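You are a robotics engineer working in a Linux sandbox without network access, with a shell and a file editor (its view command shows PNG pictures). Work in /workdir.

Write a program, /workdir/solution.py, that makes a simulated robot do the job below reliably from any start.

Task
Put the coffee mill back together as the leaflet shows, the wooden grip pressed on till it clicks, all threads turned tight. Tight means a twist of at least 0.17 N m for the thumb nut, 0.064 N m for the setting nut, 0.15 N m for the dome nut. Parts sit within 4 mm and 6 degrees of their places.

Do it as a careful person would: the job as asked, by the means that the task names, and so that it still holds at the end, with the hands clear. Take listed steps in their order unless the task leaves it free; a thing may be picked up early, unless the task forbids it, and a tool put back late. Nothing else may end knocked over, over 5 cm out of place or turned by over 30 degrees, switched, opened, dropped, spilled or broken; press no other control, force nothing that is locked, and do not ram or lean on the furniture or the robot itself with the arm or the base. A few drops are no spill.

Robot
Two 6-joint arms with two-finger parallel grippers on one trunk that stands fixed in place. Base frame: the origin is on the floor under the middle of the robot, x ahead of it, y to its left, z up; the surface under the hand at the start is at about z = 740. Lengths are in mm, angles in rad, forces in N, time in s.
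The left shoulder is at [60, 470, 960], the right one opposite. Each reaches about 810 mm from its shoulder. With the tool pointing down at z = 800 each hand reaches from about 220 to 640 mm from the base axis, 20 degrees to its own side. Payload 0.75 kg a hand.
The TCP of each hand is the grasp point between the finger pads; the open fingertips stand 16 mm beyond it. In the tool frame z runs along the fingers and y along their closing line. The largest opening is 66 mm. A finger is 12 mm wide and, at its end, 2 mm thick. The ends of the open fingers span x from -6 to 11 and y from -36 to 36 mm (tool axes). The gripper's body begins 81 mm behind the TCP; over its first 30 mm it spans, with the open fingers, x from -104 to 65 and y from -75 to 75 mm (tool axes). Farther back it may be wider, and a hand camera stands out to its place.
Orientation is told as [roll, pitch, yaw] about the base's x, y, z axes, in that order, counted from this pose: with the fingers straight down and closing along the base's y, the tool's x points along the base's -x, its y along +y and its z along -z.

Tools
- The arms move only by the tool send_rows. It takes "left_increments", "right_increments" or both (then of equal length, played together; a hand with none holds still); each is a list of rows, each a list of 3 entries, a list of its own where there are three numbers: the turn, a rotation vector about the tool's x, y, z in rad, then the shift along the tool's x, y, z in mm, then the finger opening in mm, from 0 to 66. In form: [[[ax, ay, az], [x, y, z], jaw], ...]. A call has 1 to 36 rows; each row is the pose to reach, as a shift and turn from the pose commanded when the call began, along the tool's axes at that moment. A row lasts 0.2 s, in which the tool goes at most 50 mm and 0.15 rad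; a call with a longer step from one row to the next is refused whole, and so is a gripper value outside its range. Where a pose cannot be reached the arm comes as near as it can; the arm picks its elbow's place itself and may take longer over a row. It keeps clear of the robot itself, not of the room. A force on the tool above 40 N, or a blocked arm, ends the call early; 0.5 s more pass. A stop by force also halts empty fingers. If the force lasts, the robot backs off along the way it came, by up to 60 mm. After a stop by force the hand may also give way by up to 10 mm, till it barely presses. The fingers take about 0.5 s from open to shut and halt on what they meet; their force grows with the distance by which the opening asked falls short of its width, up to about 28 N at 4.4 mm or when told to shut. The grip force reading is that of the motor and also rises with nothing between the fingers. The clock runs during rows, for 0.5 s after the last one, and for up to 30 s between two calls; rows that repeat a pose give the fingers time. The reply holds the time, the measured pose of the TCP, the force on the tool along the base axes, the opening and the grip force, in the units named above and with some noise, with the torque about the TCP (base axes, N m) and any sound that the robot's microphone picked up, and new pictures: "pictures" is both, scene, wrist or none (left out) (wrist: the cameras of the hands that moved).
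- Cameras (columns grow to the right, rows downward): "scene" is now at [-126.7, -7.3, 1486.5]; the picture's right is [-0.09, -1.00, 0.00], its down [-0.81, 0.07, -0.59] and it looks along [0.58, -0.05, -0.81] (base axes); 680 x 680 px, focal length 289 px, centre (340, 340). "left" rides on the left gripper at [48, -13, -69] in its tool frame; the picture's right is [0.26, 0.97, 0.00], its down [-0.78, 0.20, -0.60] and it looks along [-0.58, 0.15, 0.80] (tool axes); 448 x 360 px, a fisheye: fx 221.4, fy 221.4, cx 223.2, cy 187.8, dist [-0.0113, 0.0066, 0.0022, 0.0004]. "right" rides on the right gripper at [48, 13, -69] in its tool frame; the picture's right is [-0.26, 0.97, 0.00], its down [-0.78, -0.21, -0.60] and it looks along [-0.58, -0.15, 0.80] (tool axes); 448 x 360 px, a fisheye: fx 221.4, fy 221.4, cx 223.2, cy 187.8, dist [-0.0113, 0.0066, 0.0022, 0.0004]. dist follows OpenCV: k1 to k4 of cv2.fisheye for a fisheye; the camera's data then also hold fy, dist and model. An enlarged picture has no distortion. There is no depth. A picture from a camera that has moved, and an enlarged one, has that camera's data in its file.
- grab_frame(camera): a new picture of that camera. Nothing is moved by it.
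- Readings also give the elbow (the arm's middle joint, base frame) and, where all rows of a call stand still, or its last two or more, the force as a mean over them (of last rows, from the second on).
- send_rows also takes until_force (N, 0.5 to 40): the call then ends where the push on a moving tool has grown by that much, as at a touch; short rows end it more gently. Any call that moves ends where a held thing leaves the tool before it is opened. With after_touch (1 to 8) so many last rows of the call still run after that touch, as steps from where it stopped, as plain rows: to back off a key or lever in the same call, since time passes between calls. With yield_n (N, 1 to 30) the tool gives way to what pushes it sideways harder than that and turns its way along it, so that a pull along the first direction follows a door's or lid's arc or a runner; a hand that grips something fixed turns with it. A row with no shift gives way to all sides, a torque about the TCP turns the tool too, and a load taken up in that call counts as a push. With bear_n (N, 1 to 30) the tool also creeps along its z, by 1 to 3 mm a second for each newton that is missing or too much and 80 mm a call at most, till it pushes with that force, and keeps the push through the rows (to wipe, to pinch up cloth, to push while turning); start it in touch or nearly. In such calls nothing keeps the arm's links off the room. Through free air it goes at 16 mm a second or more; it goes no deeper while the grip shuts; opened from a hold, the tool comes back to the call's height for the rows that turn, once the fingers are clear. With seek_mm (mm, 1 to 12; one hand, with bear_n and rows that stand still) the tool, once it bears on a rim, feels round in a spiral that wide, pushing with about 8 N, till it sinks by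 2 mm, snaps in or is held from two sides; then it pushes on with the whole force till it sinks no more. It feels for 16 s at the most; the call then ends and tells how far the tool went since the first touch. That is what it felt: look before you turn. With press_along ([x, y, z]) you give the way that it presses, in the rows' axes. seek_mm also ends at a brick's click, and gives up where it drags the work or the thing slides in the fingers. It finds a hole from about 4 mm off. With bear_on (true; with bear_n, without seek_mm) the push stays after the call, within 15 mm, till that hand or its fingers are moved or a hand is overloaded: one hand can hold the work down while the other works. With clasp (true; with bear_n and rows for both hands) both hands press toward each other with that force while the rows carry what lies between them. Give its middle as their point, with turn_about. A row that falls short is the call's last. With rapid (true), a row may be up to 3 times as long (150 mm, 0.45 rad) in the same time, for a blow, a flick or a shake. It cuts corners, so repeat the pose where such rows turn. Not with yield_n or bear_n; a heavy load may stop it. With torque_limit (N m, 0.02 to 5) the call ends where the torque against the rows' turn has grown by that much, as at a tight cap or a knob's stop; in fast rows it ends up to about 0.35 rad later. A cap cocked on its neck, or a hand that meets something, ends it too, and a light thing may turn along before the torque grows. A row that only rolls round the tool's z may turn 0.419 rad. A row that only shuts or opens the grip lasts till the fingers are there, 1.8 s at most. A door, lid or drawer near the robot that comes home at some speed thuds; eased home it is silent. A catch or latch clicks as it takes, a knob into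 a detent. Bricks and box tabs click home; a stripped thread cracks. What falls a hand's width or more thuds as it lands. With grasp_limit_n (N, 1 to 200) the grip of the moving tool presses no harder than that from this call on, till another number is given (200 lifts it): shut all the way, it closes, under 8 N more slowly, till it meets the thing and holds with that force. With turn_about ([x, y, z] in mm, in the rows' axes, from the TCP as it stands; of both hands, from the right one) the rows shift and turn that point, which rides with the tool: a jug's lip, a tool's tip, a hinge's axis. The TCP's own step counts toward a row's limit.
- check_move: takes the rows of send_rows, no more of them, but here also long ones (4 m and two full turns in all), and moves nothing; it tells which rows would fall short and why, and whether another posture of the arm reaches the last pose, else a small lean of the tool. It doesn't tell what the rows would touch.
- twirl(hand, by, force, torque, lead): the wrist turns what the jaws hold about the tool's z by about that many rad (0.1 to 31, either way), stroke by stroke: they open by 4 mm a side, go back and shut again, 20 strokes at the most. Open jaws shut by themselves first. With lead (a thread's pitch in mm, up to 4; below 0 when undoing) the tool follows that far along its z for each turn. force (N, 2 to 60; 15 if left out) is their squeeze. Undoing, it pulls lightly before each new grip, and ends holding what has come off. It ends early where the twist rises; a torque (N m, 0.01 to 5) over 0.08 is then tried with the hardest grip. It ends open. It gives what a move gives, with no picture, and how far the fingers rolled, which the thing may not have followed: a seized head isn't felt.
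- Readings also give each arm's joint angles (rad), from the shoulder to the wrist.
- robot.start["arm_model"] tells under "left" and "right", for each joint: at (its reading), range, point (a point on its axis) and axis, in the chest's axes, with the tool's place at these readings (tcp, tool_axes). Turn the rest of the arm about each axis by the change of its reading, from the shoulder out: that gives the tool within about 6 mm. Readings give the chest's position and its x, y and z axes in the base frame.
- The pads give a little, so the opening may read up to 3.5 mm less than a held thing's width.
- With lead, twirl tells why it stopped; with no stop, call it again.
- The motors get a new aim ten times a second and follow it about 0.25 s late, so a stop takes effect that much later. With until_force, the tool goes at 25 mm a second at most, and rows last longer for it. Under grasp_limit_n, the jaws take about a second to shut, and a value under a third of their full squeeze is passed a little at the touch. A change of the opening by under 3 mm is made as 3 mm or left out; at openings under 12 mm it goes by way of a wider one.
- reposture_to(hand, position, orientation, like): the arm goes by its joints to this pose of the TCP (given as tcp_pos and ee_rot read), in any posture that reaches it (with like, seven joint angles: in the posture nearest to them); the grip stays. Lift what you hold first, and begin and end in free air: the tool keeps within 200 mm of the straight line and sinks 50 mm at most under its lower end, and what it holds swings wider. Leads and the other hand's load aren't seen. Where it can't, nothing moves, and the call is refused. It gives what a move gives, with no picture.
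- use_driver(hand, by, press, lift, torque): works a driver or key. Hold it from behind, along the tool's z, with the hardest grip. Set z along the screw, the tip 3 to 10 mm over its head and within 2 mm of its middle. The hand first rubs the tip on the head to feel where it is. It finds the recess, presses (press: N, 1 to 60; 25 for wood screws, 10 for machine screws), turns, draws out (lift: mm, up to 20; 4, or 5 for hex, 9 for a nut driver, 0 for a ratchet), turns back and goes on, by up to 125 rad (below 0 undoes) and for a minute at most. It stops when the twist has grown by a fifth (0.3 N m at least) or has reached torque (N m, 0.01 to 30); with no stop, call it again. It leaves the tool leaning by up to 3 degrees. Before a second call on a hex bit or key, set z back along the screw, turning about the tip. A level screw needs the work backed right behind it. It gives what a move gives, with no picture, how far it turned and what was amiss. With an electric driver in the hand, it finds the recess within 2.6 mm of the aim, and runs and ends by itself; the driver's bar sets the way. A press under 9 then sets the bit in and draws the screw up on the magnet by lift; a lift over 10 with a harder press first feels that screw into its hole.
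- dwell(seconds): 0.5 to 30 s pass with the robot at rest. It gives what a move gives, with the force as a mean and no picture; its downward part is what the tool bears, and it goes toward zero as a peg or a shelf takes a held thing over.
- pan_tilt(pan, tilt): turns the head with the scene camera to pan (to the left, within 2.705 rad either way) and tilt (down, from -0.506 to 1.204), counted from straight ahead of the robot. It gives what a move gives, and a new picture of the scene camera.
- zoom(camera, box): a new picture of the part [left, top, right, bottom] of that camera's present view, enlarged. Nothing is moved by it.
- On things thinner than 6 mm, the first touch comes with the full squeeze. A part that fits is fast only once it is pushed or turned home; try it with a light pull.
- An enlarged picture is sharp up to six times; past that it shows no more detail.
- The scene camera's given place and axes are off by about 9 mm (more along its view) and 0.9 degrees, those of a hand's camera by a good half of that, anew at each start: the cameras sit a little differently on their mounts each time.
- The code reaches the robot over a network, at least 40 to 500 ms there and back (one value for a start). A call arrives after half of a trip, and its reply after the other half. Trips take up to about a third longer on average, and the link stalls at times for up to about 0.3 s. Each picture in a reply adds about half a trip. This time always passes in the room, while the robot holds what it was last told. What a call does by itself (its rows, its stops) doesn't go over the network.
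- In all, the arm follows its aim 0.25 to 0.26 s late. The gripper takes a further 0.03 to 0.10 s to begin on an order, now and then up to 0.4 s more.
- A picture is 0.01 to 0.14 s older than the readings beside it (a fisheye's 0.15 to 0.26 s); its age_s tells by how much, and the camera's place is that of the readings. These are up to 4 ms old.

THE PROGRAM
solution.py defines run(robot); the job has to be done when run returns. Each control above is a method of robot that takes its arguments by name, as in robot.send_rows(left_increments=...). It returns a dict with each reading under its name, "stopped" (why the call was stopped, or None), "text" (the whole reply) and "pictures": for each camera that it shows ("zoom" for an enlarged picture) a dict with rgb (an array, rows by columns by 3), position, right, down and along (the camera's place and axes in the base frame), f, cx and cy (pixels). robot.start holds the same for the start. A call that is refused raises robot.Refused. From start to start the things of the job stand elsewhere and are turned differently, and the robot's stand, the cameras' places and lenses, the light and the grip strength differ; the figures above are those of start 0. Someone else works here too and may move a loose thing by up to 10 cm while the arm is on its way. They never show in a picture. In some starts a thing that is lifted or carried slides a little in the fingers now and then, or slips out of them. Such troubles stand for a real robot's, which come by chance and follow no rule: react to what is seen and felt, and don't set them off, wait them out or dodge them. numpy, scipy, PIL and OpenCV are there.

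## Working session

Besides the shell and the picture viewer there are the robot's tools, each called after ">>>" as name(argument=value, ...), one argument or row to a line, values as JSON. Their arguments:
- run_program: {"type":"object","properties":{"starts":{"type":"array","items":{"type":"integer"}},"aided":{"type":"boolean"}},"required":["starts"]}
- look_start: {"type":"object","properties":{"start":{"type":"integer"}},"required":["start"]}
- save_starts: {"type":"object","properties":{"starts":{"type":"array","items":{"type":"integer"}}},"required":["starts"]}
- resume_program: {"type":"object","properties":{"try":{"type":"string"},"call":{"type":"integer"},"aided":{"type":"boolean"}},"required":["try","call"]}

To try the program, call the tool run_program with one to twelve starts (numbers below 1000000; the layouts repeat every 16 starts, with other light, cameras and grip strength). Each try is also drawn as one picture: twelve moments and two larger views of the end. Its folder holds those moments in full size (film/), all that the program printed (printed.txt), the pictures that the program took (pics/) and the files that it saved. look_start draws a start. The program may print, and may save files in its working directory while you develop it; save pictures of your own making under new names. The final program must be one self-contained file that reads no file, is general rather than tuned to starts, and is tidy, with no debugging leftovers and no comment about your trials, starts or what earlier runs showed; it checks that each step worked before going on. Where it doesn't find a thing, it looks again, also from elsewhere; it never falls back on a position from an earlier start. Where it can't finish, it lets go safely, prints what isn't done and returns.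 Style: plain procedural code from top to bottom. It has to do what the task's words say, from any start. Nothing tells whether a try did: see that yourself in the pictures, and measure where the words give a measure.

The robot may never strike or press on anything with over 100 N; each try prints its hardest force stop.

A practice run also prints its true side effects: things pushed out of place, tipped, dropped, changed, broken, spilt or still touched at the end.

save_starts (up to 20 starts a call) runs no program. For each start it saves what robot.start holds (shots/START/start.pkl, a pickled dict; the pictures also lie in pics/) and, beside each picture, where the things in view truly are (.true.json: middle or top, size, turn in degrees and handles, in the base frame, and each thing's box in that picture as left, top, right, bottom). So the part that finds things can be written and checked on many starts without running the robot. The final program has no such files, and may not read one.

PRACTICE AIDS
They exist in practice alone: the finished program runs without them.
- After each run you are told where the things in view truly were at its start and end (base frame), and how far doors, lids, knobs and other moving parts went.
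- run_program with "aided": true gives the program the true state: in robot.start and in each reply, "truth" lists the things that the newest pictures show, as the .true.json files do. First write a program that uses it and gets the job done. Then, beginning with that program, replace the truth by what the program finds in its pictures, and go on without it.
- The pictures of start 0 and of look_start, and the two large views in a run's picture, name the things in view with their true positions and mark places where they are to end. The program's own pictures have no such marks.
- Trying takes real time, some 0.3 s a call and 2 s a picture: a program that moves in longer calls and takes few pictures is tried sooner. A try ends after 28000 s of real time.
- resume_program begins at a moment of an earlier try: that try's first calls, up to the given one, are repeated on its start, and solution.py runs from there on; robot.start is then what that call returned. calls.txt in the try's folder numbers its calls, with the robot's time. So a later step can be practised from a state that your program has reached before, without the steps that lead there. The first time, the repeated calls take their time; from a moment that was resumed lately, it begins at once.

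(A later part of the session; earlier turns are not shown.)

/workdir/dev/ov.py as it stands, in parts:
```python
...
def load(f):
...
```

```bash
cd /workdir && cat src/6_look.py | sed -n 95,260p; sed -n 1,40p src/3_find.py
```

```text
        raise Mishap(f'the {hand} camera does not show the fingers where they should be')
    arm['mount'] = rig['pose'] @ inv(rig['guess'])


def solve_errors(hand, views):
    """Sets the arm's errors so that its joint readings give the poses that its camera saw."""
    usual = np.r_[np.radians([1, 1, 1.3, 2.5, 1.7, 2.5]), 8, 8, 2]

    def misses(scaled):
        return np.concatenate([scaled] + [change_to(view['rig']['pose'], true_pose(hand, view['joints'], scaled * usual))
                                          * [1.4, 1.4, 1.4, 300, 300, 300] for view in views])

    ARMS[hand]['errors'] = least_squares(misses, ARMS[hand]['errors'] / usual, loss='soft_l1', f_scale=2).x * usual


def place_view(hand, view):
    """Finds where the hand was from the parts that its picture shows, and tells whether that worked."""
    view['rig'] = piece(true_pose(hand, view['joints']), spread=(15, 15, 15, 4, 4, 4))
    pieces = [part(name, (.7, .7, 0, 0, 0, .3)) for name in SEATS]
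    swivel(view, pieces)
    fit([view], pieces, (8, 6, 4, 3, 2))
    return view['rig']['score'] > .62 and view['rig']['seen'] > 120


def calibrate(scene_views):
    """Looks at the parts from several poses of each hand, to find how far its joint readings are off."""
    shots = {}
    for hand in ARMS:
        side, views, good = np.sign(SHOULDERS[hand][1]), [], []
        for x, y, z, yaw, tilt in ((470, 140, 1000, 20, 0), (600, 190, 960, -20, 24), (570, 40, 960, 50, 30),
                                   (440, 270, 930, -10, 0), (400, 60, 930, -50, 0), (300, 10, 950, 10, -8)):
            travel(hand, aim([x, side * y, z], -side * yaw, tilt))
            if not views:
                find_mount(hand)
            views.append(dict(hand_view(hand), joints=joints(hand)))
            if place_view(hand, views[-1]):
                good.append(views[-1])
                solve_errors(hand, good)
        good += [view for view in views if view['rig']['score'] <= .62 and place_view(hand, view)]
        if len(good) < 3:
            raise Mishap(f'the {hand} camera does not show the parts where they should be')
        shots[hand] = good
        park(hand)
    for view in shots['left'] + shots['right']:
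        view['rig']['spread'] *= 5
    adjust(scene_views + shots['left'] + shots['right'], (3, 2, 2))
    for hand in ARMS:
        solve_errors(hand, shots[hand])
    drift = np.mean([arm['errors'][6:] for arm in ARMS.values()], 0) * [1, 1, 0]
    for arm in ARMS.values():
        arm['errors'][6:] -= drift
    THINGS.update({name: frame(-drift) @ pose for name, pose in THINGS.items()})
    SCENE['rig'].update(piece(frame(-drift) @ SCENE['rig']['pose']))


def close_view(hand, dots):
    middle = (dots.min(0) + dots.max(0)) / 2
    return hand_view(hand, middle, norm(dots - middle, axis=1).max() + 14)


def locate(hand, name):
    """Finds a loose part in a close picture from the hand, and tells whether it is about where it was."""
    kind, view = kind_of(name), close_view(hand, dots_of(name))
    thing, others = part(name, loose_spread(name, 3, 2)), bystanders(THINGS[name][:3, 3], name)
    yaws = span(180 / FLATS[kind], 6) if kind in FLATS else span(3 * (kind in SYMMETRY), 1.5)
    slide(view, thing, others, grid(span(12, .6), span(12, .6), (-2, 0, 2)), grid([0], [0], yaws))
    fit([view], [thing, *others])
    if thing['score'] > .55:
        THINGS[name] = thing['pose']
    return thing['score'] > .55


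def find_again(name):
    """Looks for a loose part from the scene camera: first near where it was, then all over."""
    heights = (TABLE, TABLE + 10) if name in ON_RESTS else (TABLE,)
    stances = [stance for height in heights for stance in standing(name, height)]
    for down in (0, .1, -.06):
        views = table_views(down)
        for area in ((THINGS[name][:2, 3], (150, 150)), ()):
            score, pose = search(views, name, stances, *area)
            if score > .55:
                THINGS[name] = pose
                return
    raise Mishap(f'the {name} is nowhere to be seen')


def locate_load(hand):
    """Finds how the held part sits in the fingers."""
    arm, pinch = ARMS[hand], frame([3, 0, 9])
    view = close_view(hand, dots_of(arm['held'], tool(hand) @ inv(arm['grip'])))
    view.update(rig=piece(np.eye(4)), screens=view['screens'][:2])
    load = piece(pinch, [(SHAPES[kind_of(arm['held'])], inv(arm['grip'] @ pinch))], (2, .8, 1, 1, 3, 2))
    slide(view, load, [], grid(span(7, .5), span(1.5, .5), span(6, 1)), grid([0], span(6, 3), [0]))
    load['guess'] = frame(load['pose'][:3, 3] * [1, 0, 1])
    fit([view], [load])
    if load['score'] < .4:
        raise Mishap(f'the {arm["held"]} does not sit in the fingers as it should')
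    arm['grip'] = arm['grip'] @ pinch @ inv(load['pose'])


def vantage(hand, pose, marks):
    """A pose near the given one from which the camera sees the marks past the fingers and their load."""
    arm = ARMS[hand]
    to_camera, load = inv(arm['mount'] @ arm['lens']['mount']), dots_of(arm['held'], inv(arm['grip']))
    fingers = [dots + [0, side * arm['width'] / 2, 0] for side, dots in FINGER_DOTS.items()]
    screens, around = cKDTree(unit(apply(to_camera, np.vstack([load, *fingers])))), cKDTree(obstacles(arm['held']))

    def cost(step):
        rays = unit(apply(to_camera @ inv(pose), marks - step))
        free = np.minimum(screens.query(rays)[0], .75 - np.arccos(rays[:, 2]))
        return strain(hand, frame(step) @ pose) + norm(step) - 1200 * np.clip(free, .05, .15).sum()

    def room(step):
        there = frame(step) @ pose
        return min(*gaps(there, arm['width'], around.data), around.query(apply(there, load[::3]), 1, 0, 2, 13)[0].min(), 12)

    for step in sorted(grid(span(108, 9), span(108, 9), (0, 18)), key=cost):
        if min(room(step), room(step / 2)) >= room(0 * step):
            return frame(step) @ pose


def seat_of(name, yaw=None):
    """The pose in which a part belongs on the mill; a round part may have another yaw."""
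    seat = THINGS['case'] @ SEATS[name]
    return seat if yaw is None else seat @ flat(yaw=yaw - yaw_of(seat))


def telling_shapes(name):
    """Once the ring is in, all work is on the mill's top, and of what is under the board only the studs count."""
    if 'ring' in BUILT and name in ('case', 'tray'):
        return [SHAPES['studs']] * (name == 'case')
    return [SHAPES[kind_of(name)]]


def locate_mill(view, loose=(), shifts=grid(span(3, .3), span(3, .3), [0])):
    """Fits the mill to a picture, as a whole and then part by part, and gives the parts' pieces.

    The loose parts may be off by any of the shifts.
    """
    within = {name: inv(THINGS['case']) @ THINGS[name] for name in BUILT}
    mill = piece(flat(*THINGS['case'][:2, 3], TABLE, yaw_of(THINGS['case'])),
                 [(shape, within[name]) for name in BUILT if name not in loose for shape in telling_shapes(name)],
                 (4, 4, 2, .3, .3, 2))
    hiding = [part(name) for name in loose]
    slide(view, mill, hiding, grid(span(15, .7), span(15, .7), (-2, 0, 2)), grid([0], [0], span(3, 1.5)))
    fit([view], [mill, *hiding], (5, 3))
    if mill['score'] < .4:
        raise Mishap('the mill is not where it was')
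    THINGS['case'], pieces = mill['pose'], {}
    for name in BUILT:
        pose, shapes = mill['pose'] @ within[name], [(shape, np.eye(4)) for shape in telling_shapes(name)]
        pieces[name] = dict(piece(seat_of(name, yaw_of(pose)), shapes, PLAY[kind_of(name)]), pose=pose)
    for name in loose:
        others = [piece(pieces[key]['pose'], pieces[key]['shapes']) for key in BUILT if key != name]
        slide(view, pieces[name], others, shifts)
    fit([view], list(pieces.values()))
    THINGS.update({name: thing['pose'] for name, thing in pieces.items()})
    return pieces

# ---------------------------------------------------------------- finding the parts

THINGS = {}  # name: pose; a name's first word is its kind
TINTS = {'case': (.2, -.19), 'board': (.13, -.02), 'tray': (.06, -.24), 'hopper': (.87, .11), 'ring': (-.21, .29),
         'bridge': (-.25, .33), 'crank': (-.25, .33), 'spindle': (-.04, .02), 'setting': (-.23, .31),
         'thumb': (-.02, -.53), 'dome': (-.17, .21), 'grip': (.04, -.24), 'spacer': (-.17, .12), 'collar': (0, -.55)}
SYMMETRY = {'case': 1, 'tray': 1, 'crank': 1, 'board': 2, 'bridge': 2}  # all other parts are round
FLATS = {'thumb': 12, 'setting': 10, 'dome': 8}
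BUILT = ['case']  # the parts that are on the mill
ON_RESTS = 'board', 'bridge', 'crank'
SEATS = {'case': flat(), 'board': flat(z=85), 'tray': flat(-12.5, 0, 9.7), 'ring': flat(z=73), 'spindle': flat(z=70),
         'hopper': flat(z=93), 'bridge': flat(z=125), 'thumb': flat(0, -50, 131), 'thumb 2': flat(0, 50, 131),
         'spacer': flat(z=131), 'setting': flat(z=143.7), 'crank': flat(z=153.7, yaw=-45), 'collar': flat(z=167.6),
         'dome': flat(z=175.5), 'grip': flat(-56.7, -56.7, 159)}
PLAY = {kind: (aside, aside, up, lean, lean, yaw) for kind, (aside, up, lean, yaw) in {  # in mm and degrees
    'case': (1.2, .1, .02, 1), 'board': (.6, .1, .1, .6), 'tray': (8, .2, .2, 1), 'ring': (.8, .15, .2, 0),
    'spindle': (1, .2, 2, 0), 'hopper': (1.2, .2, .3, 0), 'bridge': (.6, .3, .4, .6), 'thumb': (1, 4, .3, 8),
    'spacer': (1, .3, 1, 0), 'setting': (1, 4, 1, 8), 'crank': (1.2, .7, 5, 4), 'collar': (1.5, 1, 4, 0),
    'dome': (1.5, 4, 1.5, 8), 'grip': (5, 6, 5, 0)}.items()}
# What each part goes onto, and how high above its seat it hovers, meets that thing and is let go.
ENTRIES = {'board': ('case', 88, 58.5, 2.5), 'ring': ('board', 50, 19.5, 4.5), 'spindle': ('ring', 58, 28, 2.5),
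           'hopper': ('ring', 105, 5, 2.5), 'bridge': ('spindle', 86, 58, 3), 'thumb': ('case', 42, 12.5, 7),
           'spacer': ('spindle', 80, 52, 4), 'setting': ('spindle', 68, 39.5, 8), 'crank': ('spindle', 58, 29.5, 2.5),
           'collar': ('spindle', 44, 15.5, 3), 'dome': ('spindle', 36, 7.5, 6), 'grip': ('crank', 46, 15.7, 6)}


def kind_of(name):
    return name.split()[0]


def surface_dots(shape, spacing=4):
    dots = [shape['corners']]
    for a, b, c in shape['corners'][shape['faces']]:
        count = int(1.5 * norm([a - b, b - c, c - a], axis=1).max() / spacing) + 1
        i, j = np.tril_indices(count + 1)
        dots.append(a + np.outer(i, b - a) / count + np.outer(j, c - b) / count)
    dots = np.vstack(dots)
    if shape is SHAPES['board']:
        dots = dots[norm(dots[:, :2], axis=1) > 20]
    return dots[np.unique(np.round(dots / spacing), axis=0, return_index=True)[1]]
```

```bash
cd /workdir; ls runs | tail -20
```

```text
040_start9
041_start9
042_start9
043_start0
043_start4
043_start9
044_start0
044_start1
044_start4
044_start9
045_start0
045_start1
045_start4
045_start5
045_start7
045_start9
046_start1
046_start4
046_start5
046_start9
```

```bash
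cd /workdir && cat dev/turns.py; grep -n "=====" runs/046_start9/log.txt; python3 dev/turns.py 046_start9 13 15
```

```text
"""turns.py RUN from_step [to_step]: compact view of nut turning"""
import sys,re
L=open(f'/workdir/runs/{sys.argv[1]}/log.txt').read()
L=L[L.index(f'step {sys.argv[2]} '):]
if len(sys.argv)>3 and f'step {sys.argv[3]} ' in L: L=L[:L.index(f'step {sys.argv[3]} ')]
for l in L.split('\n'):
    m=re.search(r'turn (\w+) q6 (\S+) \[(.*)\] Mz (\S+) Fz (\S+) w (\S+)',l); g=re.search(r'\[(\d+).*grip_nut h=(\S+) miss \[(.*)\] w (\S+)',l)
    if m: d=[float(x) for x in m[3].split()]; print(f" {'!'*(m[1]=='True')}q{m[2]} M{round(100*float(m[4]))} F{float(m[5]):.0f} w{m[6]}"+(f' d{d[0]:.0f},{d[1]:.0f}' if max(map(abs,d[:2]))>1.2 else ''),end=';')
    elif 'twist' in l: print(' T'+l.split()[3][2:],end='')
    elif g: print(f"\n{g[1]} h{float(g[2]):.1f} ({','.join(g[3].split()[:3])}) w{g[4]}",end='')
    elif '====' in l or 'MISHAP' in l: print('\n'+l[:110],end='')
print()
1:[0 0s] ======== step 0 finding the parts cpu 1
50:[55 92s] ======== step 1 case cpu 8
68:[113 190s] ======== step 2 top board cpu 12
83:[183 280s] ======== step 3 tray cpu 13
103:[237 381s] ======== step 4 shutting the tray cpu 16
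113:[275 448s] ======== step 5 burr ring cpu 16
128:[315 499s] ======== step 6 spindle cpu 17
143:[363 559s] ======== step 7 hopper cpu 18
159:[396 609s] ======== step 8 bridge cpu 19
182:[465 686s] ======== step 9 first thumb nut cpu 20
187:[487 722s] ======== step 9 first thumb nut cpu 20
258:[599 908s] ======== step 10 second thumb nut cpu 23
324:[705 1082s] ======== step 11 tightening the thumb nuts cpu 26
382:[811 1229s] ======== step 12 spacer cpu 27
387:[831 1260s] ======== step 12 spacer cpu 27
406:[894 1334s] ======== step 13 setting nut cpu 30
476:[1017 1535s] ======== step 14 tightening the setting nut cpu 32
772:[1706 2390s] ======== step 15 crank cpu 35
789:[1750 2448s] ======== step 16 collar cpu 36
806:[1788 2498s] ======== step 17 dome nut cpu 38
939:[2069 2822s] ======== step 17 dome nut cpu 45

948 h7.5 (-0.1,0.3,0.2) w31.2 q2.58 M6 F6 w30.8 d2,1;
956 h6.7 (-0.5,-0.3,-0.1) w30.8 q2.58 M10 F8 w30.8 d1,1;
964 h5.8 (-0.7,-2.4,-0.2) w31.5 q2.58 M5 F6 w31.2 d3,2;
972 h4.9 (-0.5,-0.6,-0.3) w31.5 q2.59 M4 F8 w31.2 d2,2;
980 h3.8 (-0.,-0.3,-0.4) w30.8 q2.58 M6 F5 w30.8 d1,2;
988 h2.8 (-0.4,-1.7,1.2) w31.5 q2.59 M5 F7 w31.5 d3,2;
997 h1.8 (-1.1,-2.6,0.1) w30.8 q2.59 M7 F5 w30.4 d4,1;
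1005 h0.9 (-0.9,-0.7,-0.4) w30.8 q2.59 M17 F4 w30.8 d2,1;
1013 h0.3 (0.6,0.4,0.) w30.8
[1017 1535s] ======== step 14 tightening the setting nut cpu 32
1026 h0.2 (-0.5,-1.3,-0.5) w31.5 !q-2.40 M-7 F-0 w31.2; T.060 q-2.17 M13 F10 w31.2; T083 q-2.09 M15 F10 w31.2; T080 q-2.00 M15 F12 w31.2; T047 q-1.90 M14 F12 w31.2; T047 q-1.80 M16 F10 w31.2; T070 q-1.72 M18 F12 w31.2; T040 q-1.59 M12 F10 w31.2; T060 q-1.52 M19 F13 w31.2; T060 q-1.43 M13 F12 w31.2; T050 q-1.33 M10 F10 w31.2; T047 q-1.23 M18 F14 w31.2; T060 q-1.15 M13 F13 w31.2;
1096 h0.1 (-0.9,-1.4,0.5) w31.2 !q-1.57 M-8 F1 w30.8 d-2,1; T003 q-1.40 M14 F11 w30.8; T067 q-1.32 M16 F14 w30.8; T073 q-1.24 M15 F13 w30.8; T060 q-1.16 M16 F11 w30.8; T057 q-1.08 M19 F14 w30.8; T080 q-0.99 M17 F15 w30.8; T067 q-0.91 M14 F11 w30.8; T040 q-0.80 M18 F13 w30.8; T087 q-0.71 M19 F12 w30.8;
1151 h0.2 (-0.2,0.2,2.5) w30.8 !q-1.19 M-11 F2 w30.8; T.033 q-0.97 M11 F12 w30.8; T027 q-0.82 M17 F12 w30.8; T053 q-0.72 M17 F14 w30.8; T063 q-0.64 M15 F14 w30.8; T050 q-0.55 M11 F12 w30.8; T087 q-0.46 M18 F13 w30.8; T050 q-0.37 M14 F12 w30.8; T063 q-0.28 M11 F11 w30.8; T080 q-0.20 M14 F11 w30.8; T077 q-0.13 M20 F15 w30.8; T067 q-0.05 M16 F10 w30.8; T067 q0.03 M17 F12 w30.8; T093 q0.11 M11 F11 w30.8; T083 q0.20 M15 F12 w30.8; T067 q0.27 M9 F11 w30.8; T083 q0.36 M14 F11 w30.8; T063 q0.43 M18 F12 w30.8; T073 q0.52 M12 F11 w30.8; T037 q0.64 M18 F11 w30.8; T063 q0.72 M15 F11 w30.8; T057 q0.80 M14 F12 w30.8; T060 q0.89 M11 F13 w30.8; T057 q0.97 M17 F10 w30.8; T077 q1.05 M16 F11 w30.8; T063 q1.14 M18 F12 w30.8; T077 q1.21 M16 F11 w30.8; T053 q1.31 M13 F9 w30.8; T050 q1.41 M16 F8 w30.8; T060 q1.49 M11 F10 w30.8; T057 q1.57 M12 F10 w30.8; T057 q1.66 M17 F10 w30.8; T073 q1.74 M14 F9 w30.8; T067 q1.82 M13 F11 w30.8; T093 q1.90 M13 F11 w30.8; T060 q1.98 M15 F12 w30.8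; T063 q2.06 M11 F10 w30.8; T067 q2.14 M17 F10 w30.8; T073 q2.21 M16 F12 w30.8; T083 q2.30 M14 F10 w30.8; T050 q2.39 M13 F9 w30.8; T053 q2.49 M18 F12 w30.8; T080 q2.57 M10 F9 w30.8;
1371 h0.3 (-0.3,-1.,1.3) w30.8 !q-1.95 M-9 F2 w30.4 d-2,-0; T.020 q-1.74 M15 F13 w30.4; T073 q-1.66 M17 F14 w30.4; T047 q-1.55 M22 F14 w30.4; T057 q-1.46 M14 F12 w30.4; T053 q-1.37 M18 F14 w30.4; T090 q-1.29 M15 F12 w30.4; T050 q-1.19 M16 F14 w30.4; T090 q-1.11 M16 F13 w30.4; T047 q-1.01 M23 F16 w30.4; T077 q-0.93 M19 F14 w30.4; T097 q-0.85 M19 F16 w30.4; T063 q-0.76 M16 F12 w30.4;
1441 h0.2 (-0.6,1.6,1.5) w30.8 !q-1.81 M-8 F4 w30.8; T.067 q-1.60 M15 F11 w30.8; T080 q-1.50 M12 F14 w30.8; T053 q-1.41 M15 F10 w30.8; T077 q-1.33 M16 F13 w30.8; T067 q-1.25 M14 F10 w30.8; T070 q-1.17 M13 F11 w30.8; T040 q-1.05 M12 F14 w30.8; T053 q-0.96 M13 F10 w30.8; T083 q-0.88 M12 F13 w30.8; T007 q-0.69 M13 F11 w30.8; T070 q-0.61 M14 F14 w30.8; T047 q-0.51 M15 F14 w30.8; T080 q-0.42 M13 F13 w30.8; T050 q-0.33 M15 F13 w30.8; T083 q-0.24 M11 F10 w30.8; T053 q-0.15 M13 F9 w30.8; T047 q-0.04 M15 F11 w30.8; T050 q0.05 M19 F13 w30.8; T090 q0.14 M13 F11 w30.8; T067 q0.22 M13 F10 w30.8; T047 q0.32 M15 F11 w30.8; T080 q0.40 M13 F11 w30.8; T047 q0.51 M15 F10 w30.8; T070 q0.59 M14 F10 w30.8; T053 q0.67 M20 F14 w30.8; T070 q0.76 M14 F12 w30.8; T060 q0.84 M17 F13 w30.8; T067 q0.92 M20 F12 w30.8; T047 q1.03 M18 F12 w30.8; T053 q1.12 M17 F13 w30.8; T053 q1.22 M13 F11 w30.8; T047 q1.32 M12 F10 w30.8; T070 q1.40 M19 F15 w30.8; T073 q1.49 M18 F13 w30.8; T060 q1.56 M16 F13 w30.8; T057 q1.65 M14 F14 w30.8; T043 q1.76 M17 F10 w30.8; T083 q1.84 M16 F12 w30.8; T050 q1.94 M17 F11 w30.8; T070 q2.02 M16 F11 w30.8; T063 q2.10 M15 F12 w30.8; T067 q2.18 M17 F13 w30.8; T057 q2.26 M14 F10 w30.8; T087 q2.34 M17 F13 w30.8; T050 q2.45 M16 F12 w30.8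; T063 q2.53 M15 F11 w30.8;
1681 h0.2 (0.,-0.7,0.) w31.5 !q-1.82 M-12 F2 w30.8 d-2,0; T.017 q-1.61 M16 F14 w30.8; T093 q-1.53 M16 F12 w30.8; T060 q-1.45 M15 F13 w30.8; T113
[1706 2390s] ======== 
```

```bash
cd /workdir && awk '/step 15/,0' runs/046_start9/log.txt | cut -c1-200 | head -90
```

```text
[1706 2390s] ======== step 15 crank cpu 35
[1709 2402s] locate right True 0.76/227 moved [ 0.9 -0.8 -1.9] crank [351.6 -89.3 748.1] y12 ERR[ 1.4  0.2 -2.4] dy-0.5 t0.0/0
[1716 2411s] glide True -1.2 at0 [-2.  -1.1  0.1] end [-2.  -1.1  0.1  1.5]
[1717 2412s] take right crank [ 355.4 -121.8  763.8] az102/t24 miss [ 1.1  2.8  0.2 -0.8  0.3 -0.2] w 11.0
[1718 2414s] vantage [-54. -18.   0.] [258.7  -5.2 968.4] az140/t24
[1720 2418s] load 0.62/210 [-0.9  1.3 -2.5  0.4  0.2 -0.3] crank [233.1  14.2 955. ] y50 ERR[-0.7  0.  -1.6] dy0.2 t0.2/0
[1721 2418s] mill [ 1.5 -1.4 -1.9 -0.  -0.3 -1.8] cas 0.47/12 boa 0.82/50 tra 0.00/0 rin 0.85/61 spi 0.81/79 hop 0.97/168 bri 0.88/96 thu 0.93/89 thu 0.00/0 spa 0.00/0 set 0.88/104
[1721 2418s]    . case [288.6  31.  738.5] y93 ERR[ 0.6 -1.  -1.5] dy0.1 t0.1/0
[1721 2418s]    . spindle [290.6  30.8 808.5] y48 ERR[ 0.2  0.  -2. ] dy0.0 t0.4/0
[1721 2418s]    . setting [290.1  30.7 882.6] y133 ERR[ 0.1 -0.3 -1.4] dy-0.6 t0.3/0
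[1733 2432s] glide True 4 at0 [0.2 0.7 2.2] end [-0.4 -0.6 -5.7 -0.5]
[1746 2443s] glide True 27.0 at0 [-0.4 -0.6 -5.7] end [  0.4   0.4 -27.1   2.1]
[1746 2443s] let_go [315.1  12.1 908.2] az139/t24 w 11.0
[1750 2448s] mill [-0.6 -0.1  0.4  0.   0.3  0.1] cas 0.56/13 boa 0.82/228 tra 0.00/0 rin 0.86/46 spi 0.64/34 hop 0.90/151 bri 0.88/107 thu 0.87/73 thu 0.79/38 spa 0.29/2 set 0.76/49 cra 0.78/235
[1750 2448s]    . case [288.   30.9 738.9] y93 ERR[ 0.3 -1.1 -1.1] dy0.1 t0.2/0
[1750 2448s]    . spindle [289.4  30.7 808.9] y48 ERR[-0.5 -0.2 -1.6] dy0.0 t0.2/0
[1750 2448s]    . crank [288.8  32.5 893.2] y49 ERR[-0.3  0.8 -2.9] dy-0.4 t5.5/5
[1750 2448s] ======== step 16 collar cpu 36
[1752 2456s] locate right True 0.95/141 moved [ 0.4 -1.2  1.9] collar [ 517.9 -272.7  741.9] y0 ERR[ 0.9 -0.7  1.9] dy-0.0 t0.0/0
[1760 2465s] glide True -1.2 at0 [-2.7 -1.2 -0.6] end [-2.7 -1.2 -0.6  1.3]
[1761 2466s] take right collar [ 515.4 -273.7  761.3] az30/t11 miss [ 3.4  0.4 -0.  -0.1  0.8  0.2] w 16.3
[1762 2469s] vantage [9. 9. 0.] [298.9  40.6 970.5] az63/t12
[1764 2475s] load 0.95/154 [-3.2  0.2 -0.3  0.3 -0.9 -0.4] collar [300.7  41.9 951.3] y33 ERR[-0.3 -0.2 -1.7] dy-0.0 t0.7/1
[1765 2475s] mill [-0.6 -0.6 -0.7 -0.5 -0.1  0.2] cas 0.38/3 boa 0.90/135 tra 0.00/0 rin 0.81/101 spi 0.77/39 hop 0.98/291 bri 0.89/91 thu 0.91/91 thu 0.87/100 spa 0.00/0 set 0.88/91 cra 0.93/199
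[1765 2475s]    . case [287.4  30.3 738.2] y93 ERR[-0.4 -1.1 -1.7] dy0.3 t0.5/0
[1765 2475s]    . spindle [289.2  30.4 808.2] y48 ERR[-0.7 -0.1 -2.3] dy-0.0 t0.5/0
[1765 2475s]    . crank [289.2  31.3 893.1] y48 ERR[-0.   0.  -1.6] dy-0.6 t3.3/5
[1779 2489s] glide True 4 at0 [ 0.2  0.3 -0. ] end [-0.2 -0.5 -4.1  1.2]
[1784 2493s] glide True 12.5 at0 [-0.2 -0.5 -4.1] end [  0.2   0.3 -13.    2.2]
[1784 2493s] let_go [288.8  29.4 927.4] az63/t11 w 16.3
[1788 2498s] mill [-0.1  0.   0.1  0.  -0.1  0. ] cas 0.55/6 boa 0.92/148 tra 0.00/0 rin 0.78/88 spi 0.82/33 hop 0.96/215 bri 0.87/79 thu 0.86/68 thu 0.88/84 spa 0.00/0 set 0.84/68 cra 0.88/182 col 0.
[1788 2498s]    . case [287.3  30.3 738.3] y93 ERR[-0.6 -1.  -1.6] dy0.4 t0.5/0
[1788 2498s]    . spindle [289.   30.5 808.3] y48 ERR[-0.9 -0.1 -2.2] dy-0.0 t0.5/0
[1788 2498s]    . collar [288.7  31.9 906.6] y33 ERR[-0.1  0.8 -2.4] dy-0.0 t2.6/4
[1788 2498s] ======== step 17 dome nut cpu 38
[1788 2498s] put_aside dome
[1790 2506s] locate right True 0.95/159 moved [ 1.5 -0.7  1.1] dome [ 447.3 -229.5  741.1] y-8 ERR[ 1.3 -0.5  1.8] dy-0.4 t0.0/0
[1800 2518s] glide True -1.2 at0 [2.7 1.3 1.2] end [2.7 1.3 1.2 1.7]
[1801 2520s] take right dome [ 453.1 -230.2  763.9] az149/t35 miss [ 0.6 -2.3 -1.7  0.6  0.4 -0.3] w 22.0
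[1814 2539s] glide False 1 
     x [1.2 1.5 1.2 1.8 1.8 1.1 1.6 2.4 2.6 2.6] 
     y [-0.2  1.   2.   2.7  2.6  1.   1.2  1.8  2.1  2.6] 
     z [ 9.1  7.8  6.5  5.1  3.7 -0.1 -0.2  0.1  0.1 -0.1] 
     F [1.5 1.7 2.  1.7 0.6 0.1 1.6 3.3 4.2 6. ]
[1814 2539s] let_go [460.9  78.9 761.4] az67/t37 w 22.0
[1818 2545s] locate right True 0.89/155 moved [-0.4  1.4 -1.1] dome [462.4  85.2 738.9] y-90 ERR[ 1.4 -0.8 -0.4] dy-0.0 t0.0/0
[1821 2557s] locate left True 0.88/228 moved [-0.7  5.1  1.7] dome [461.7  90.3 740.6] y-89 ERR[0.7 4.3 1.3] dy0.5 t0.0/0
[1830 2567s] glide True -1.2 at0 [-2.4  2.2 -1.1] end [-2.4  2.2 -1.1  0.6]
[1831 2568s] take left dome [460.2  92.  757.8] az-67/t-1 miss [ 2.1 -0.7  0.9  0.5  1.  -0. ] w 22.0
[1832 2571s] vantage [  9. -18.   0.] [298.3  13.4 967.8] az-64/t0
[1834 2575s] load 0.92/245 [-1.6  0.7 -2.1 -0.3 -0.2 -0.2] dome [302.8  10.6 963.4] y-86 ERR[0.6 3.8 0. ] dy0.1 t1.8/2
[1835 2575s] mill [ 0.   4.6  2.4  0.2  0.3 -0.1] cas 0.00/0 boa 0.92/164 tra 0.00/0 rin 0.84/38 spi 0.72/31 hop 0.96/246 bri 0.90/100 thu 0.93/83 thu 0.90/87 spa 0.00/0 set 0.73/81 cra 0.83/106 col 0
[1835 2575s]    . case [287.3  35.  740.7] y93 ERR[-0.2  3.3  0.7] dy0.3 t0.4/0
[1835 2575s]    . spindle [288.   35.2 810.7] y48 ERR[-1.   3.9  0.2] dy-0.0 t1.0/0
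[1835 2575s]    . collar [289.1  35.1 909.4] y33 ERR[0.4 3.9 0.4] dy-0.0 t4.0/4
[1852 2592s] glide False 1.5 
     x [ 0.2  0.9 -0.   0.1  0.1  0.2 -0.2 -0.  -0.3 -0.2 -0.2 -0.1 -0.1 -0. ] 
     y [-0.3 -0.5 -1.3 -0.5 -0.1 -0.1  0.6  0.2  0.3  0.3  0.2  0.2  0.2  0.1] 
     z [ 9.8  7.7  6.6  4.7  2.9  2.4  0.5 -0.2 -0.9 -0.9 -0.9 -1.  -1.  -1. ] 
     F [1.5 1.1 1.6 1.  0.8 1.2 1.2 1.2 3.1 3.4 8.8 8.6 8.7 9.1]
[1854 2596s] vantage [  9. -18.   0.] [297.7  17.9 968.1] az-64/t-0
[1856 2598s] load 0.92/244 [-1.3  0.2  0.4  0.1  0.8 -0.1] dome [300.9  13.6 962.8] y-86 ERR[0.9 3.7 0.5] dy-0.3 t0.6/1
[1857 2598s] mill [-0.1 -0.  -0.5 -0.1  0.1 -0.1] cas 0.00/0 boa 0.93/162 tra 0.00/0 rin 0.86/46 spi 0.69/31 hop 0.96/258 bri 0.82/102 thu 0.94/85 thu 0.92/90 spa 0.00/0 set 0.85/92 cra 0.84/87 col 0.
[1857 2598s]    . case [287.2  35.  740.2] y93 ERR[-0.3  3.4  0.2] dy0.2 t0.5/0
[1857 2598s]    . spindle [287.9  35.2 810.2] y48 ERR[-0.2  3.3 -0.3] dy0.0 t0.9/0
[1857 2598s]    . collar [289.6  36.  908.9] y33 ERR[-0.1  3.8 -0.1] dy0.0 t4.2/5
[1873 2614s] glide False 1.5 
     x [ 0.1 -0.3 -0.4  0.   0.2 -0.3 -0.1 -0.2 -0.3 -0.1 -0.1  0.2  0.5  0.8] 
     y [-0.8 -0.1  0.2 -0.5 -0.7 -0.  -0.2  0.7  0.7  0.4 -0.4 -0.8 -1.1 -1.7] 
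     z [ 8.   5.7  4.8  4.5  4.   3.   2.5  0.3 -1.  -1.  -1.  -1.  -1.  -1. ] 
     F [ 1.7  1.6  0.6  1.1  0.9  2.   1.8  1.1  3.3  5.9  8.   9.4 10.1 11.4]
[1875 2617s] vantage [  9. -18.   0.] [296.7  19.7 968. ] az-64/t1
[1877 2619s] load 0.89/242 [ 0.5 -0.  -0.1  0.1  2.   0.1] dome [299.9  16.5 963.6] y-86 ERR[-0.   3.4  0.2] dy-0.4 t0.7/0
[1878 2619s] mill [ 0.2  0.6  0.   0.1 -0.2  0. ] cas 0.00/0 boa 0.96/160 tra 0.00/0 rin 0.86/53 spi 0.69/30 hop 0.96/268 bri 0.68/106 thu 0.94/85 thu 0.94/91 spa 0.00/0 set 0.90/91 cra 0.84/89 col 0.
[1878 2619s]    . case [287.4  35.5 740.2] y93 ERR[-0.3  3.8  0.2] dy0.2 t0.3/0
[1878 2619s]    . spindle [288.1  35.8 810.2] y48 ERR[-0.3  3.7 -0.3] dy-0.0 t0.7/0
[1878 2619s]    . collar [289.3  35.6 909. ] y33 ERR[ 0.5  4.4 -0. ] dy0.0 t3.7/5
[1894 2634s] glide False 1.5 
     x [-0.4 -0.1 -0.2  0.2  0.3  0.2 -0.1 -0.  -0.2 -0.   0.1  0.2  0.3  0.3] 
     y [ 0.1 -0.1  0.  -0.5 -0.5 -0.6 -0.1  0.  -0.1 -0.4 -0.6 -0.8 -1.2 -1.1] 
     z [ 8.9  7.2  5.2  5.1  3.8  2.2  0.7 -0.2 -1.2 -1.2 -1.  -1.  -1.  -1. ] 
     F [ 1.   1.   1.3  0.8  1.8  1.5  1.5  2.   6.3  8.  10.2  9.8 12.3 10.1]
[1896 2638s] vantage [  9. -18.   0.] [296.4  19.8 968. ] az-64/t3
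[1898 2639s] load 0.92/240 [-0.4  0.2  0.2  0.   1.6  0.1] dome [299.5  17.3 962.9] y-86 ERR[ 0.5  3.3 -0.4] dy-0.4 t0.3/0
[1899 2639s] mill [-0.9  0.3 -0.1  0.3  0.4 -0.2] cas 0.64/9 boa 0.94/160 tra 0.00/0 rin 0.86/58 spi 0.69/30 hop 0.96/269 bri 0.73/108 thu 0.94/85 thu 0.94/90 spa 0.00/0 set 0.89/89 cra 0.87/85 col 0.
[1899 2639s]    . case [286.5  35.8 740.1] y93 ERR[-0.7  3.7  0.2] dy0.0 t0.7/0
[1899 2639s]    . spindle [287.7  35.9 810.2] y48 ERR[-1.2  4.5 -0.4] dy-0.0 t1.2/0
[1899 2639s]    . collar [289.9  35.  908.8] y33 ERR[ 0.2  3.8 -0.2] dy-0.0 t3.9/5
[1914 2654s] glide False 1.5 
     x [ 1.   0.7  0.3  0.1  0.2  0.2  0.2  0.2 -0.3 -0.3 -0.2  0.4  0.7  0.8] 
```

```bash
cd /workdir && python3 dev/turns.py 046_start9 11 12; cat > dev/nuts.py <<'E'
"""nuts.py RUN from to kind: true turn of nuts against their rods at each picture"""
import sys,pickle,numpy as np
C=pickle.load(open(f'/workdir/runs/{sys.argv[1]}/calls.pkl','rb'))
a,b=int(sys.argv[2]),int(sys.argv[3]); kinds=sys.argv[4:]
for n,c,r in C:
    if a<=n<=b and r.get('truth'):
        T=r['truth']
        print(n,' | '.join(f"{t['name'].split()[0][:3]}{t['name'].split()[-1][:3]} {t['centre'][0]:.0f},{t['centre'][1]:.0f},{t['centre'][2]:.1f} y{t['yaw']}" for t in T if any(k in t['name'] for k in kinds)))
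E
python3 dev/nuts.py 046_start9 570 815 thumb case; python3 - <<'E'
import pickle
C=pickle.load(open('/workdir/runs/046_start9/calls.pkl','rb'))
for n,c,r in C:
    if n>1690 and r.get('truth'):
        print(n,[t for t in r['truth'] if 'nut' in t['name'] or 'spin' in t['name']]); break
print(set(r['stopped'] for n,c,r in C if r.get('stopped')))
E
grep -l twirl runs/*/calls.txt
```

```text
713 h0.3 (-1.1,-0.7,-0.7) w23.9 !q-2.10 M-20 F2 w23.9; T.090 q-1.87 M5 F5 w23.2 d-1,-0; T020 q-1.63 M27 F1 w22.0; T123 q-1.46 M37 F2 w22.0;
738 h-0.1 (-1.2,-0.2,2.) w22.4 !q-2.33 M-32 F2 w22.0; T.080 q-2.13 M44 F2 w22.4; T187 q-2.04 M47 F1 w22.4; T203 q-1.96 M42 F2 w22.4; T197 q-1.88 M36 F5 w22.8; T220
776 h0.4 (-1.,1.4,0.7) w22.8 !q-2.17 M-22 F-0 w22.0; T.087 q-1.94 M31 F1 w22.0; T140 q-1.81 M34 F3 w22.0; T193 q-1.73 M38 F0 w22.0; T180 q-1.65 M48 F6 w22.4; T187 q-1.58 M51 F2 w22.4; T217
[811 1229s] ======== 
576 milcas 265,44,812.0 y1.0 | thunut 318,199,746.0 y-88.0 | thunut 315,46,879.0 y170.0
584 milcas 265,45,812.0 y2.0 | thunut 318,199,746.0 y-88.0 | thunut 315,46,878.0 y-99.0
592 milcas 268,45,812.0 y1.0 | thunut 318,199,746.0 y-88.0 | thunut 318,46,877.0 y-10.0
601 milcas 269,45,812.0 y1.0 | thunut 318,199,746.0 y-88.0 | thunut 319,46,877.0 y-7.0
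612 milcas 269,45,812.0 y1.0 | thunut 234,19,920.0 y-78.0 | thunut 319,46,877.0 y-7.0
613 milcas 269,45,812.0 y1.0 | thunut 234,19,920.0 y-78.0 | thunut 319,46,877.0 y-7.0
636 milcas 269,45,812.0 y1.0 | thunut 219,44,883.0 y-86.0 | thunut 319,46,877.0 y-7.0
639 milcas 269,45,812.0 y1.0 | thunut 219,44,883.0 y-86.0 | thunut 319,46,877.0 y-7.0
648 milcas 270,44,812.0 y2.0 | thunut 220,42,883.0 y5.0 | thunut 320,46,877.0 y-6.0
656 milcas 271,43,812.0 y3.0 | thunut 221,41,882.0 y95.0 | thunut 321,45,877.0 y-6.0
664 milcas 271,43,812.0 y3.0 | thunut 222,40,881.0 y-177.0 | thunut 321,45,877.0 y-5.0
673 milcas 272,42,812.0 y3.0 | thunut 222,39,880.0 y-87.0 | thunut 322,45,877.0 y-5.0
681 milcas 273,41,812.0 y4.0 | thunut 223,38,880.0 y5.0 | thunut 323,45,877.0 y-4.0
689 milcas 273,41,812.0 y4.0 | thunut 223,37,879.0 y94.0 | thunut 323,44,877.0 y-4.0
698 milcas 274,40,812.0 y5.0 | thunut 224,36,878.0 y-176.0 | thunut 324,44,877.0 y-3.0
708 milcas 275,39,812.0 y5.0 | thunut 225,35,877.0 y-81.0 | thunut 325,44,877.0 y-3.0
712 milcas 275,39,812.0 y5.0 | thunut 225,35,877.0 y-81.0 | thunut 325,44,877.0 y-3.0
735 milcas 276,39,812.0 y6.0 | thunut 226,34,877.0 y-96.0 | thunut 326,43,877.0 y-3.0
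770 milcas 277,38,812.0 y5.0 | thunut 228,34,877.0 y-108.0 | thunut 327,43,877.0 y-3.0
774 milcas 277,38,812.0 y5.0 | thunut 228,34,877.0 y-108.0 | thunut 327,43,877.0 y-3.0
813 milcas 278,38,812.0 y5.0 | thunut 228,34,877.0 y-108.0 | thunut 328,43,877.0 y-34.0
1709 [{'name': 'burr spindle', 'centre': [290.0, 31.0, 867.0], 'size': [28.0, 28.0, 113.0], 'yaw': 71.0, 'tilt': 0, 'foot_top_z': [810.0, 923.0]}, {'name': 'thumb nut', 'centre': [238.0, 29.0, 877.0], 'size': [25.0, 25.0, 13.0], 'yaw': -108.0, 'tilt': 0, 'foot_top_z': [871.0, 884.0]}, {'name': 'thumb nut', 'centre': [338.0, 35.0, 877.0], 'size': [25.0, 25.0, 13.0], 'yaw': -34.0, 'tilt': 0, 'foot_top_z': [871.0, 884.0]}, {'name': 'setting nut', 'centre': [290.0, 31.0, 889.0], 'size': [34.0, 34.0, 10.0], 'yaw': 80.0, 'tilt': 0, 'foot_top_z': [884.0, 894.0]}, {'name': 'dome nut', 'centre': [446.0, -229.0, 749.0], 'size': [25.0, 25.0, 19.0], 'yaw': -98.0, 'tilt': 0, 'foot_top_z': [740.0, 759.0]}]
{'stopped in row 4 (left hand): the torque grew by the amount asked; the commanded pose is now the measured one', 'stopped in row 6 (left hand): the torque grew by the amount asked; the commanded pose is now the measured one', 'stopped in row 12 (left hand): the torque grew by the amount asked; the commanded pose is now the measured one', 'stopped in row 7 (left hand): the torque grew by the amount asked; the commanded pose is now the measured one', 'stopped in row 3 (left hand): the torque grew by the amount asked; the commanded pose is now the measured one'}
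runs/028_start9/calls.txt
```

```bash
cd /workdir; grep -n twirl runs/028_start9/calls.txt | cut -c1-400; grep -i -n -B1 -A3 "stroke\|roll" runs/028_start9/printed.txt | cut -c1-400 | head -30; python3 dev/nuts.py 046_start9 940 1710 setting spindle | cut -c1-100; cat mk.py
```

```text
340:340 542.6 s twirl
12-call 32
13:    ['t: 542.6', 'stops so far: 1', 'fingers rolled: 5.166', 'strokes: 6', 'stopped: the arm has no room for the strokes']
14-tw [317.    5.6 891.7] err [-0.1  2.5 -4.2] F [1.3, -0.2, -0.4] w 23.6
15-[0.02, 0.08, 0.09] [1.072, 0.703, 0.0, 1.066, -0.016, 1.382, -3.06]
16-  T mill case [267.0, 4.0, 812.0] yaw 92.0 tilt 0 [740.0, 884.0]
944 burspi 279,38,867.0 y-76.0 | setnut 279,38,896.0 y-68.0
947 burspi 279,38,867.0 y-76.0 | setnut 279,38,896.0 y-68.0
954 burspi 279,38,867.0 y-77.0 | setnut 279,38,895.0 y29.0
962 burspi 280,38,867.0 y-78.0 | setnut 280,38,894.0 y126.0
970 burspi 281,38,867.0 y-78.0 | setnut 281,38,893.0 y-155.0
978 burspi 281,38,867.0 y-81.0 | setnut 281,38,892.0 y-93.0
986 burspi 282,38,867.0 y-81.0 | setnut 282,38,891.0 y-13.0
994 burspi 283,37,867.0 y-84.0 | setnut 283,37,890.0 y47.0
1003 burspi 284,35,867.0 y-88.0 | setnut 284,35,889.0 y126.0
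1011 burspi 284,36,867.0 y-171.0 | setnut 284,36,889.0 y-150.0
1019 burspi 284,35,867.0 y-171.0 | setnut 284,35,889.0 y-150.0
1024 burspi 284,35,867.0 y-171.0 | setnut 284,35,889.0 y-150.0
1093 burspi 285,35,867.0 y114.0 | setnut 285,35,889.0 y123.0
1148 burspi 287,34,867.0 y32.0 | setnut 287,34,889.0 y41.0
1368 burspi 288,33,867.0 y119.0 | setnut 288,33,889.0 y127.0
1438 burspi 289,32,867.0 y38.0 | setnut 289,32,889.0 y46.0
1678 burspi 288,33,867.0 y121.0 | setnut 288,33,889.0 y130.0
1709 burspi 290,31,867.0 y71.0 | setnut 290,31,889.0 y80.0
#!/usr/bin/env python3
"""mk.py final | mk.py [last] [run first] [extra.py]"""
import sys,glob,base64,pickle,py_compile
src=''.join(open(f).read() for f in sorted(glob.glob('/workdir/src/[0-8]*.py')))
A=[a for a in sys.argv[1:] if not a.endswith('.py')]
if A[:1]!=['final']:
    last=int(A[0]) if A else 99; first=0; st=''
    if len(A)>1:
        first=int(A[2]); raw=open(f'/workdir/runs/{A[1]}/state{first}.pkl','rb').read(); st=base64.b64encode(raw).decode(); print('resume',A[1],'call',pickle.loads(raw)['n'])
    src+=open('/workdir/src/9_dev.py').read()+f'_FIRST,_LAST,_STATE={first},{last},"{st}"\n'+''.join(open(a).read() for a in sys.argv[1:] if a.endswith('.py'))
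open('/workdir/solution.py','w').write(src); py_compile.compile('/workdir/solution.py',doraise=True); print(len(src.split('\n')),'lines')
```

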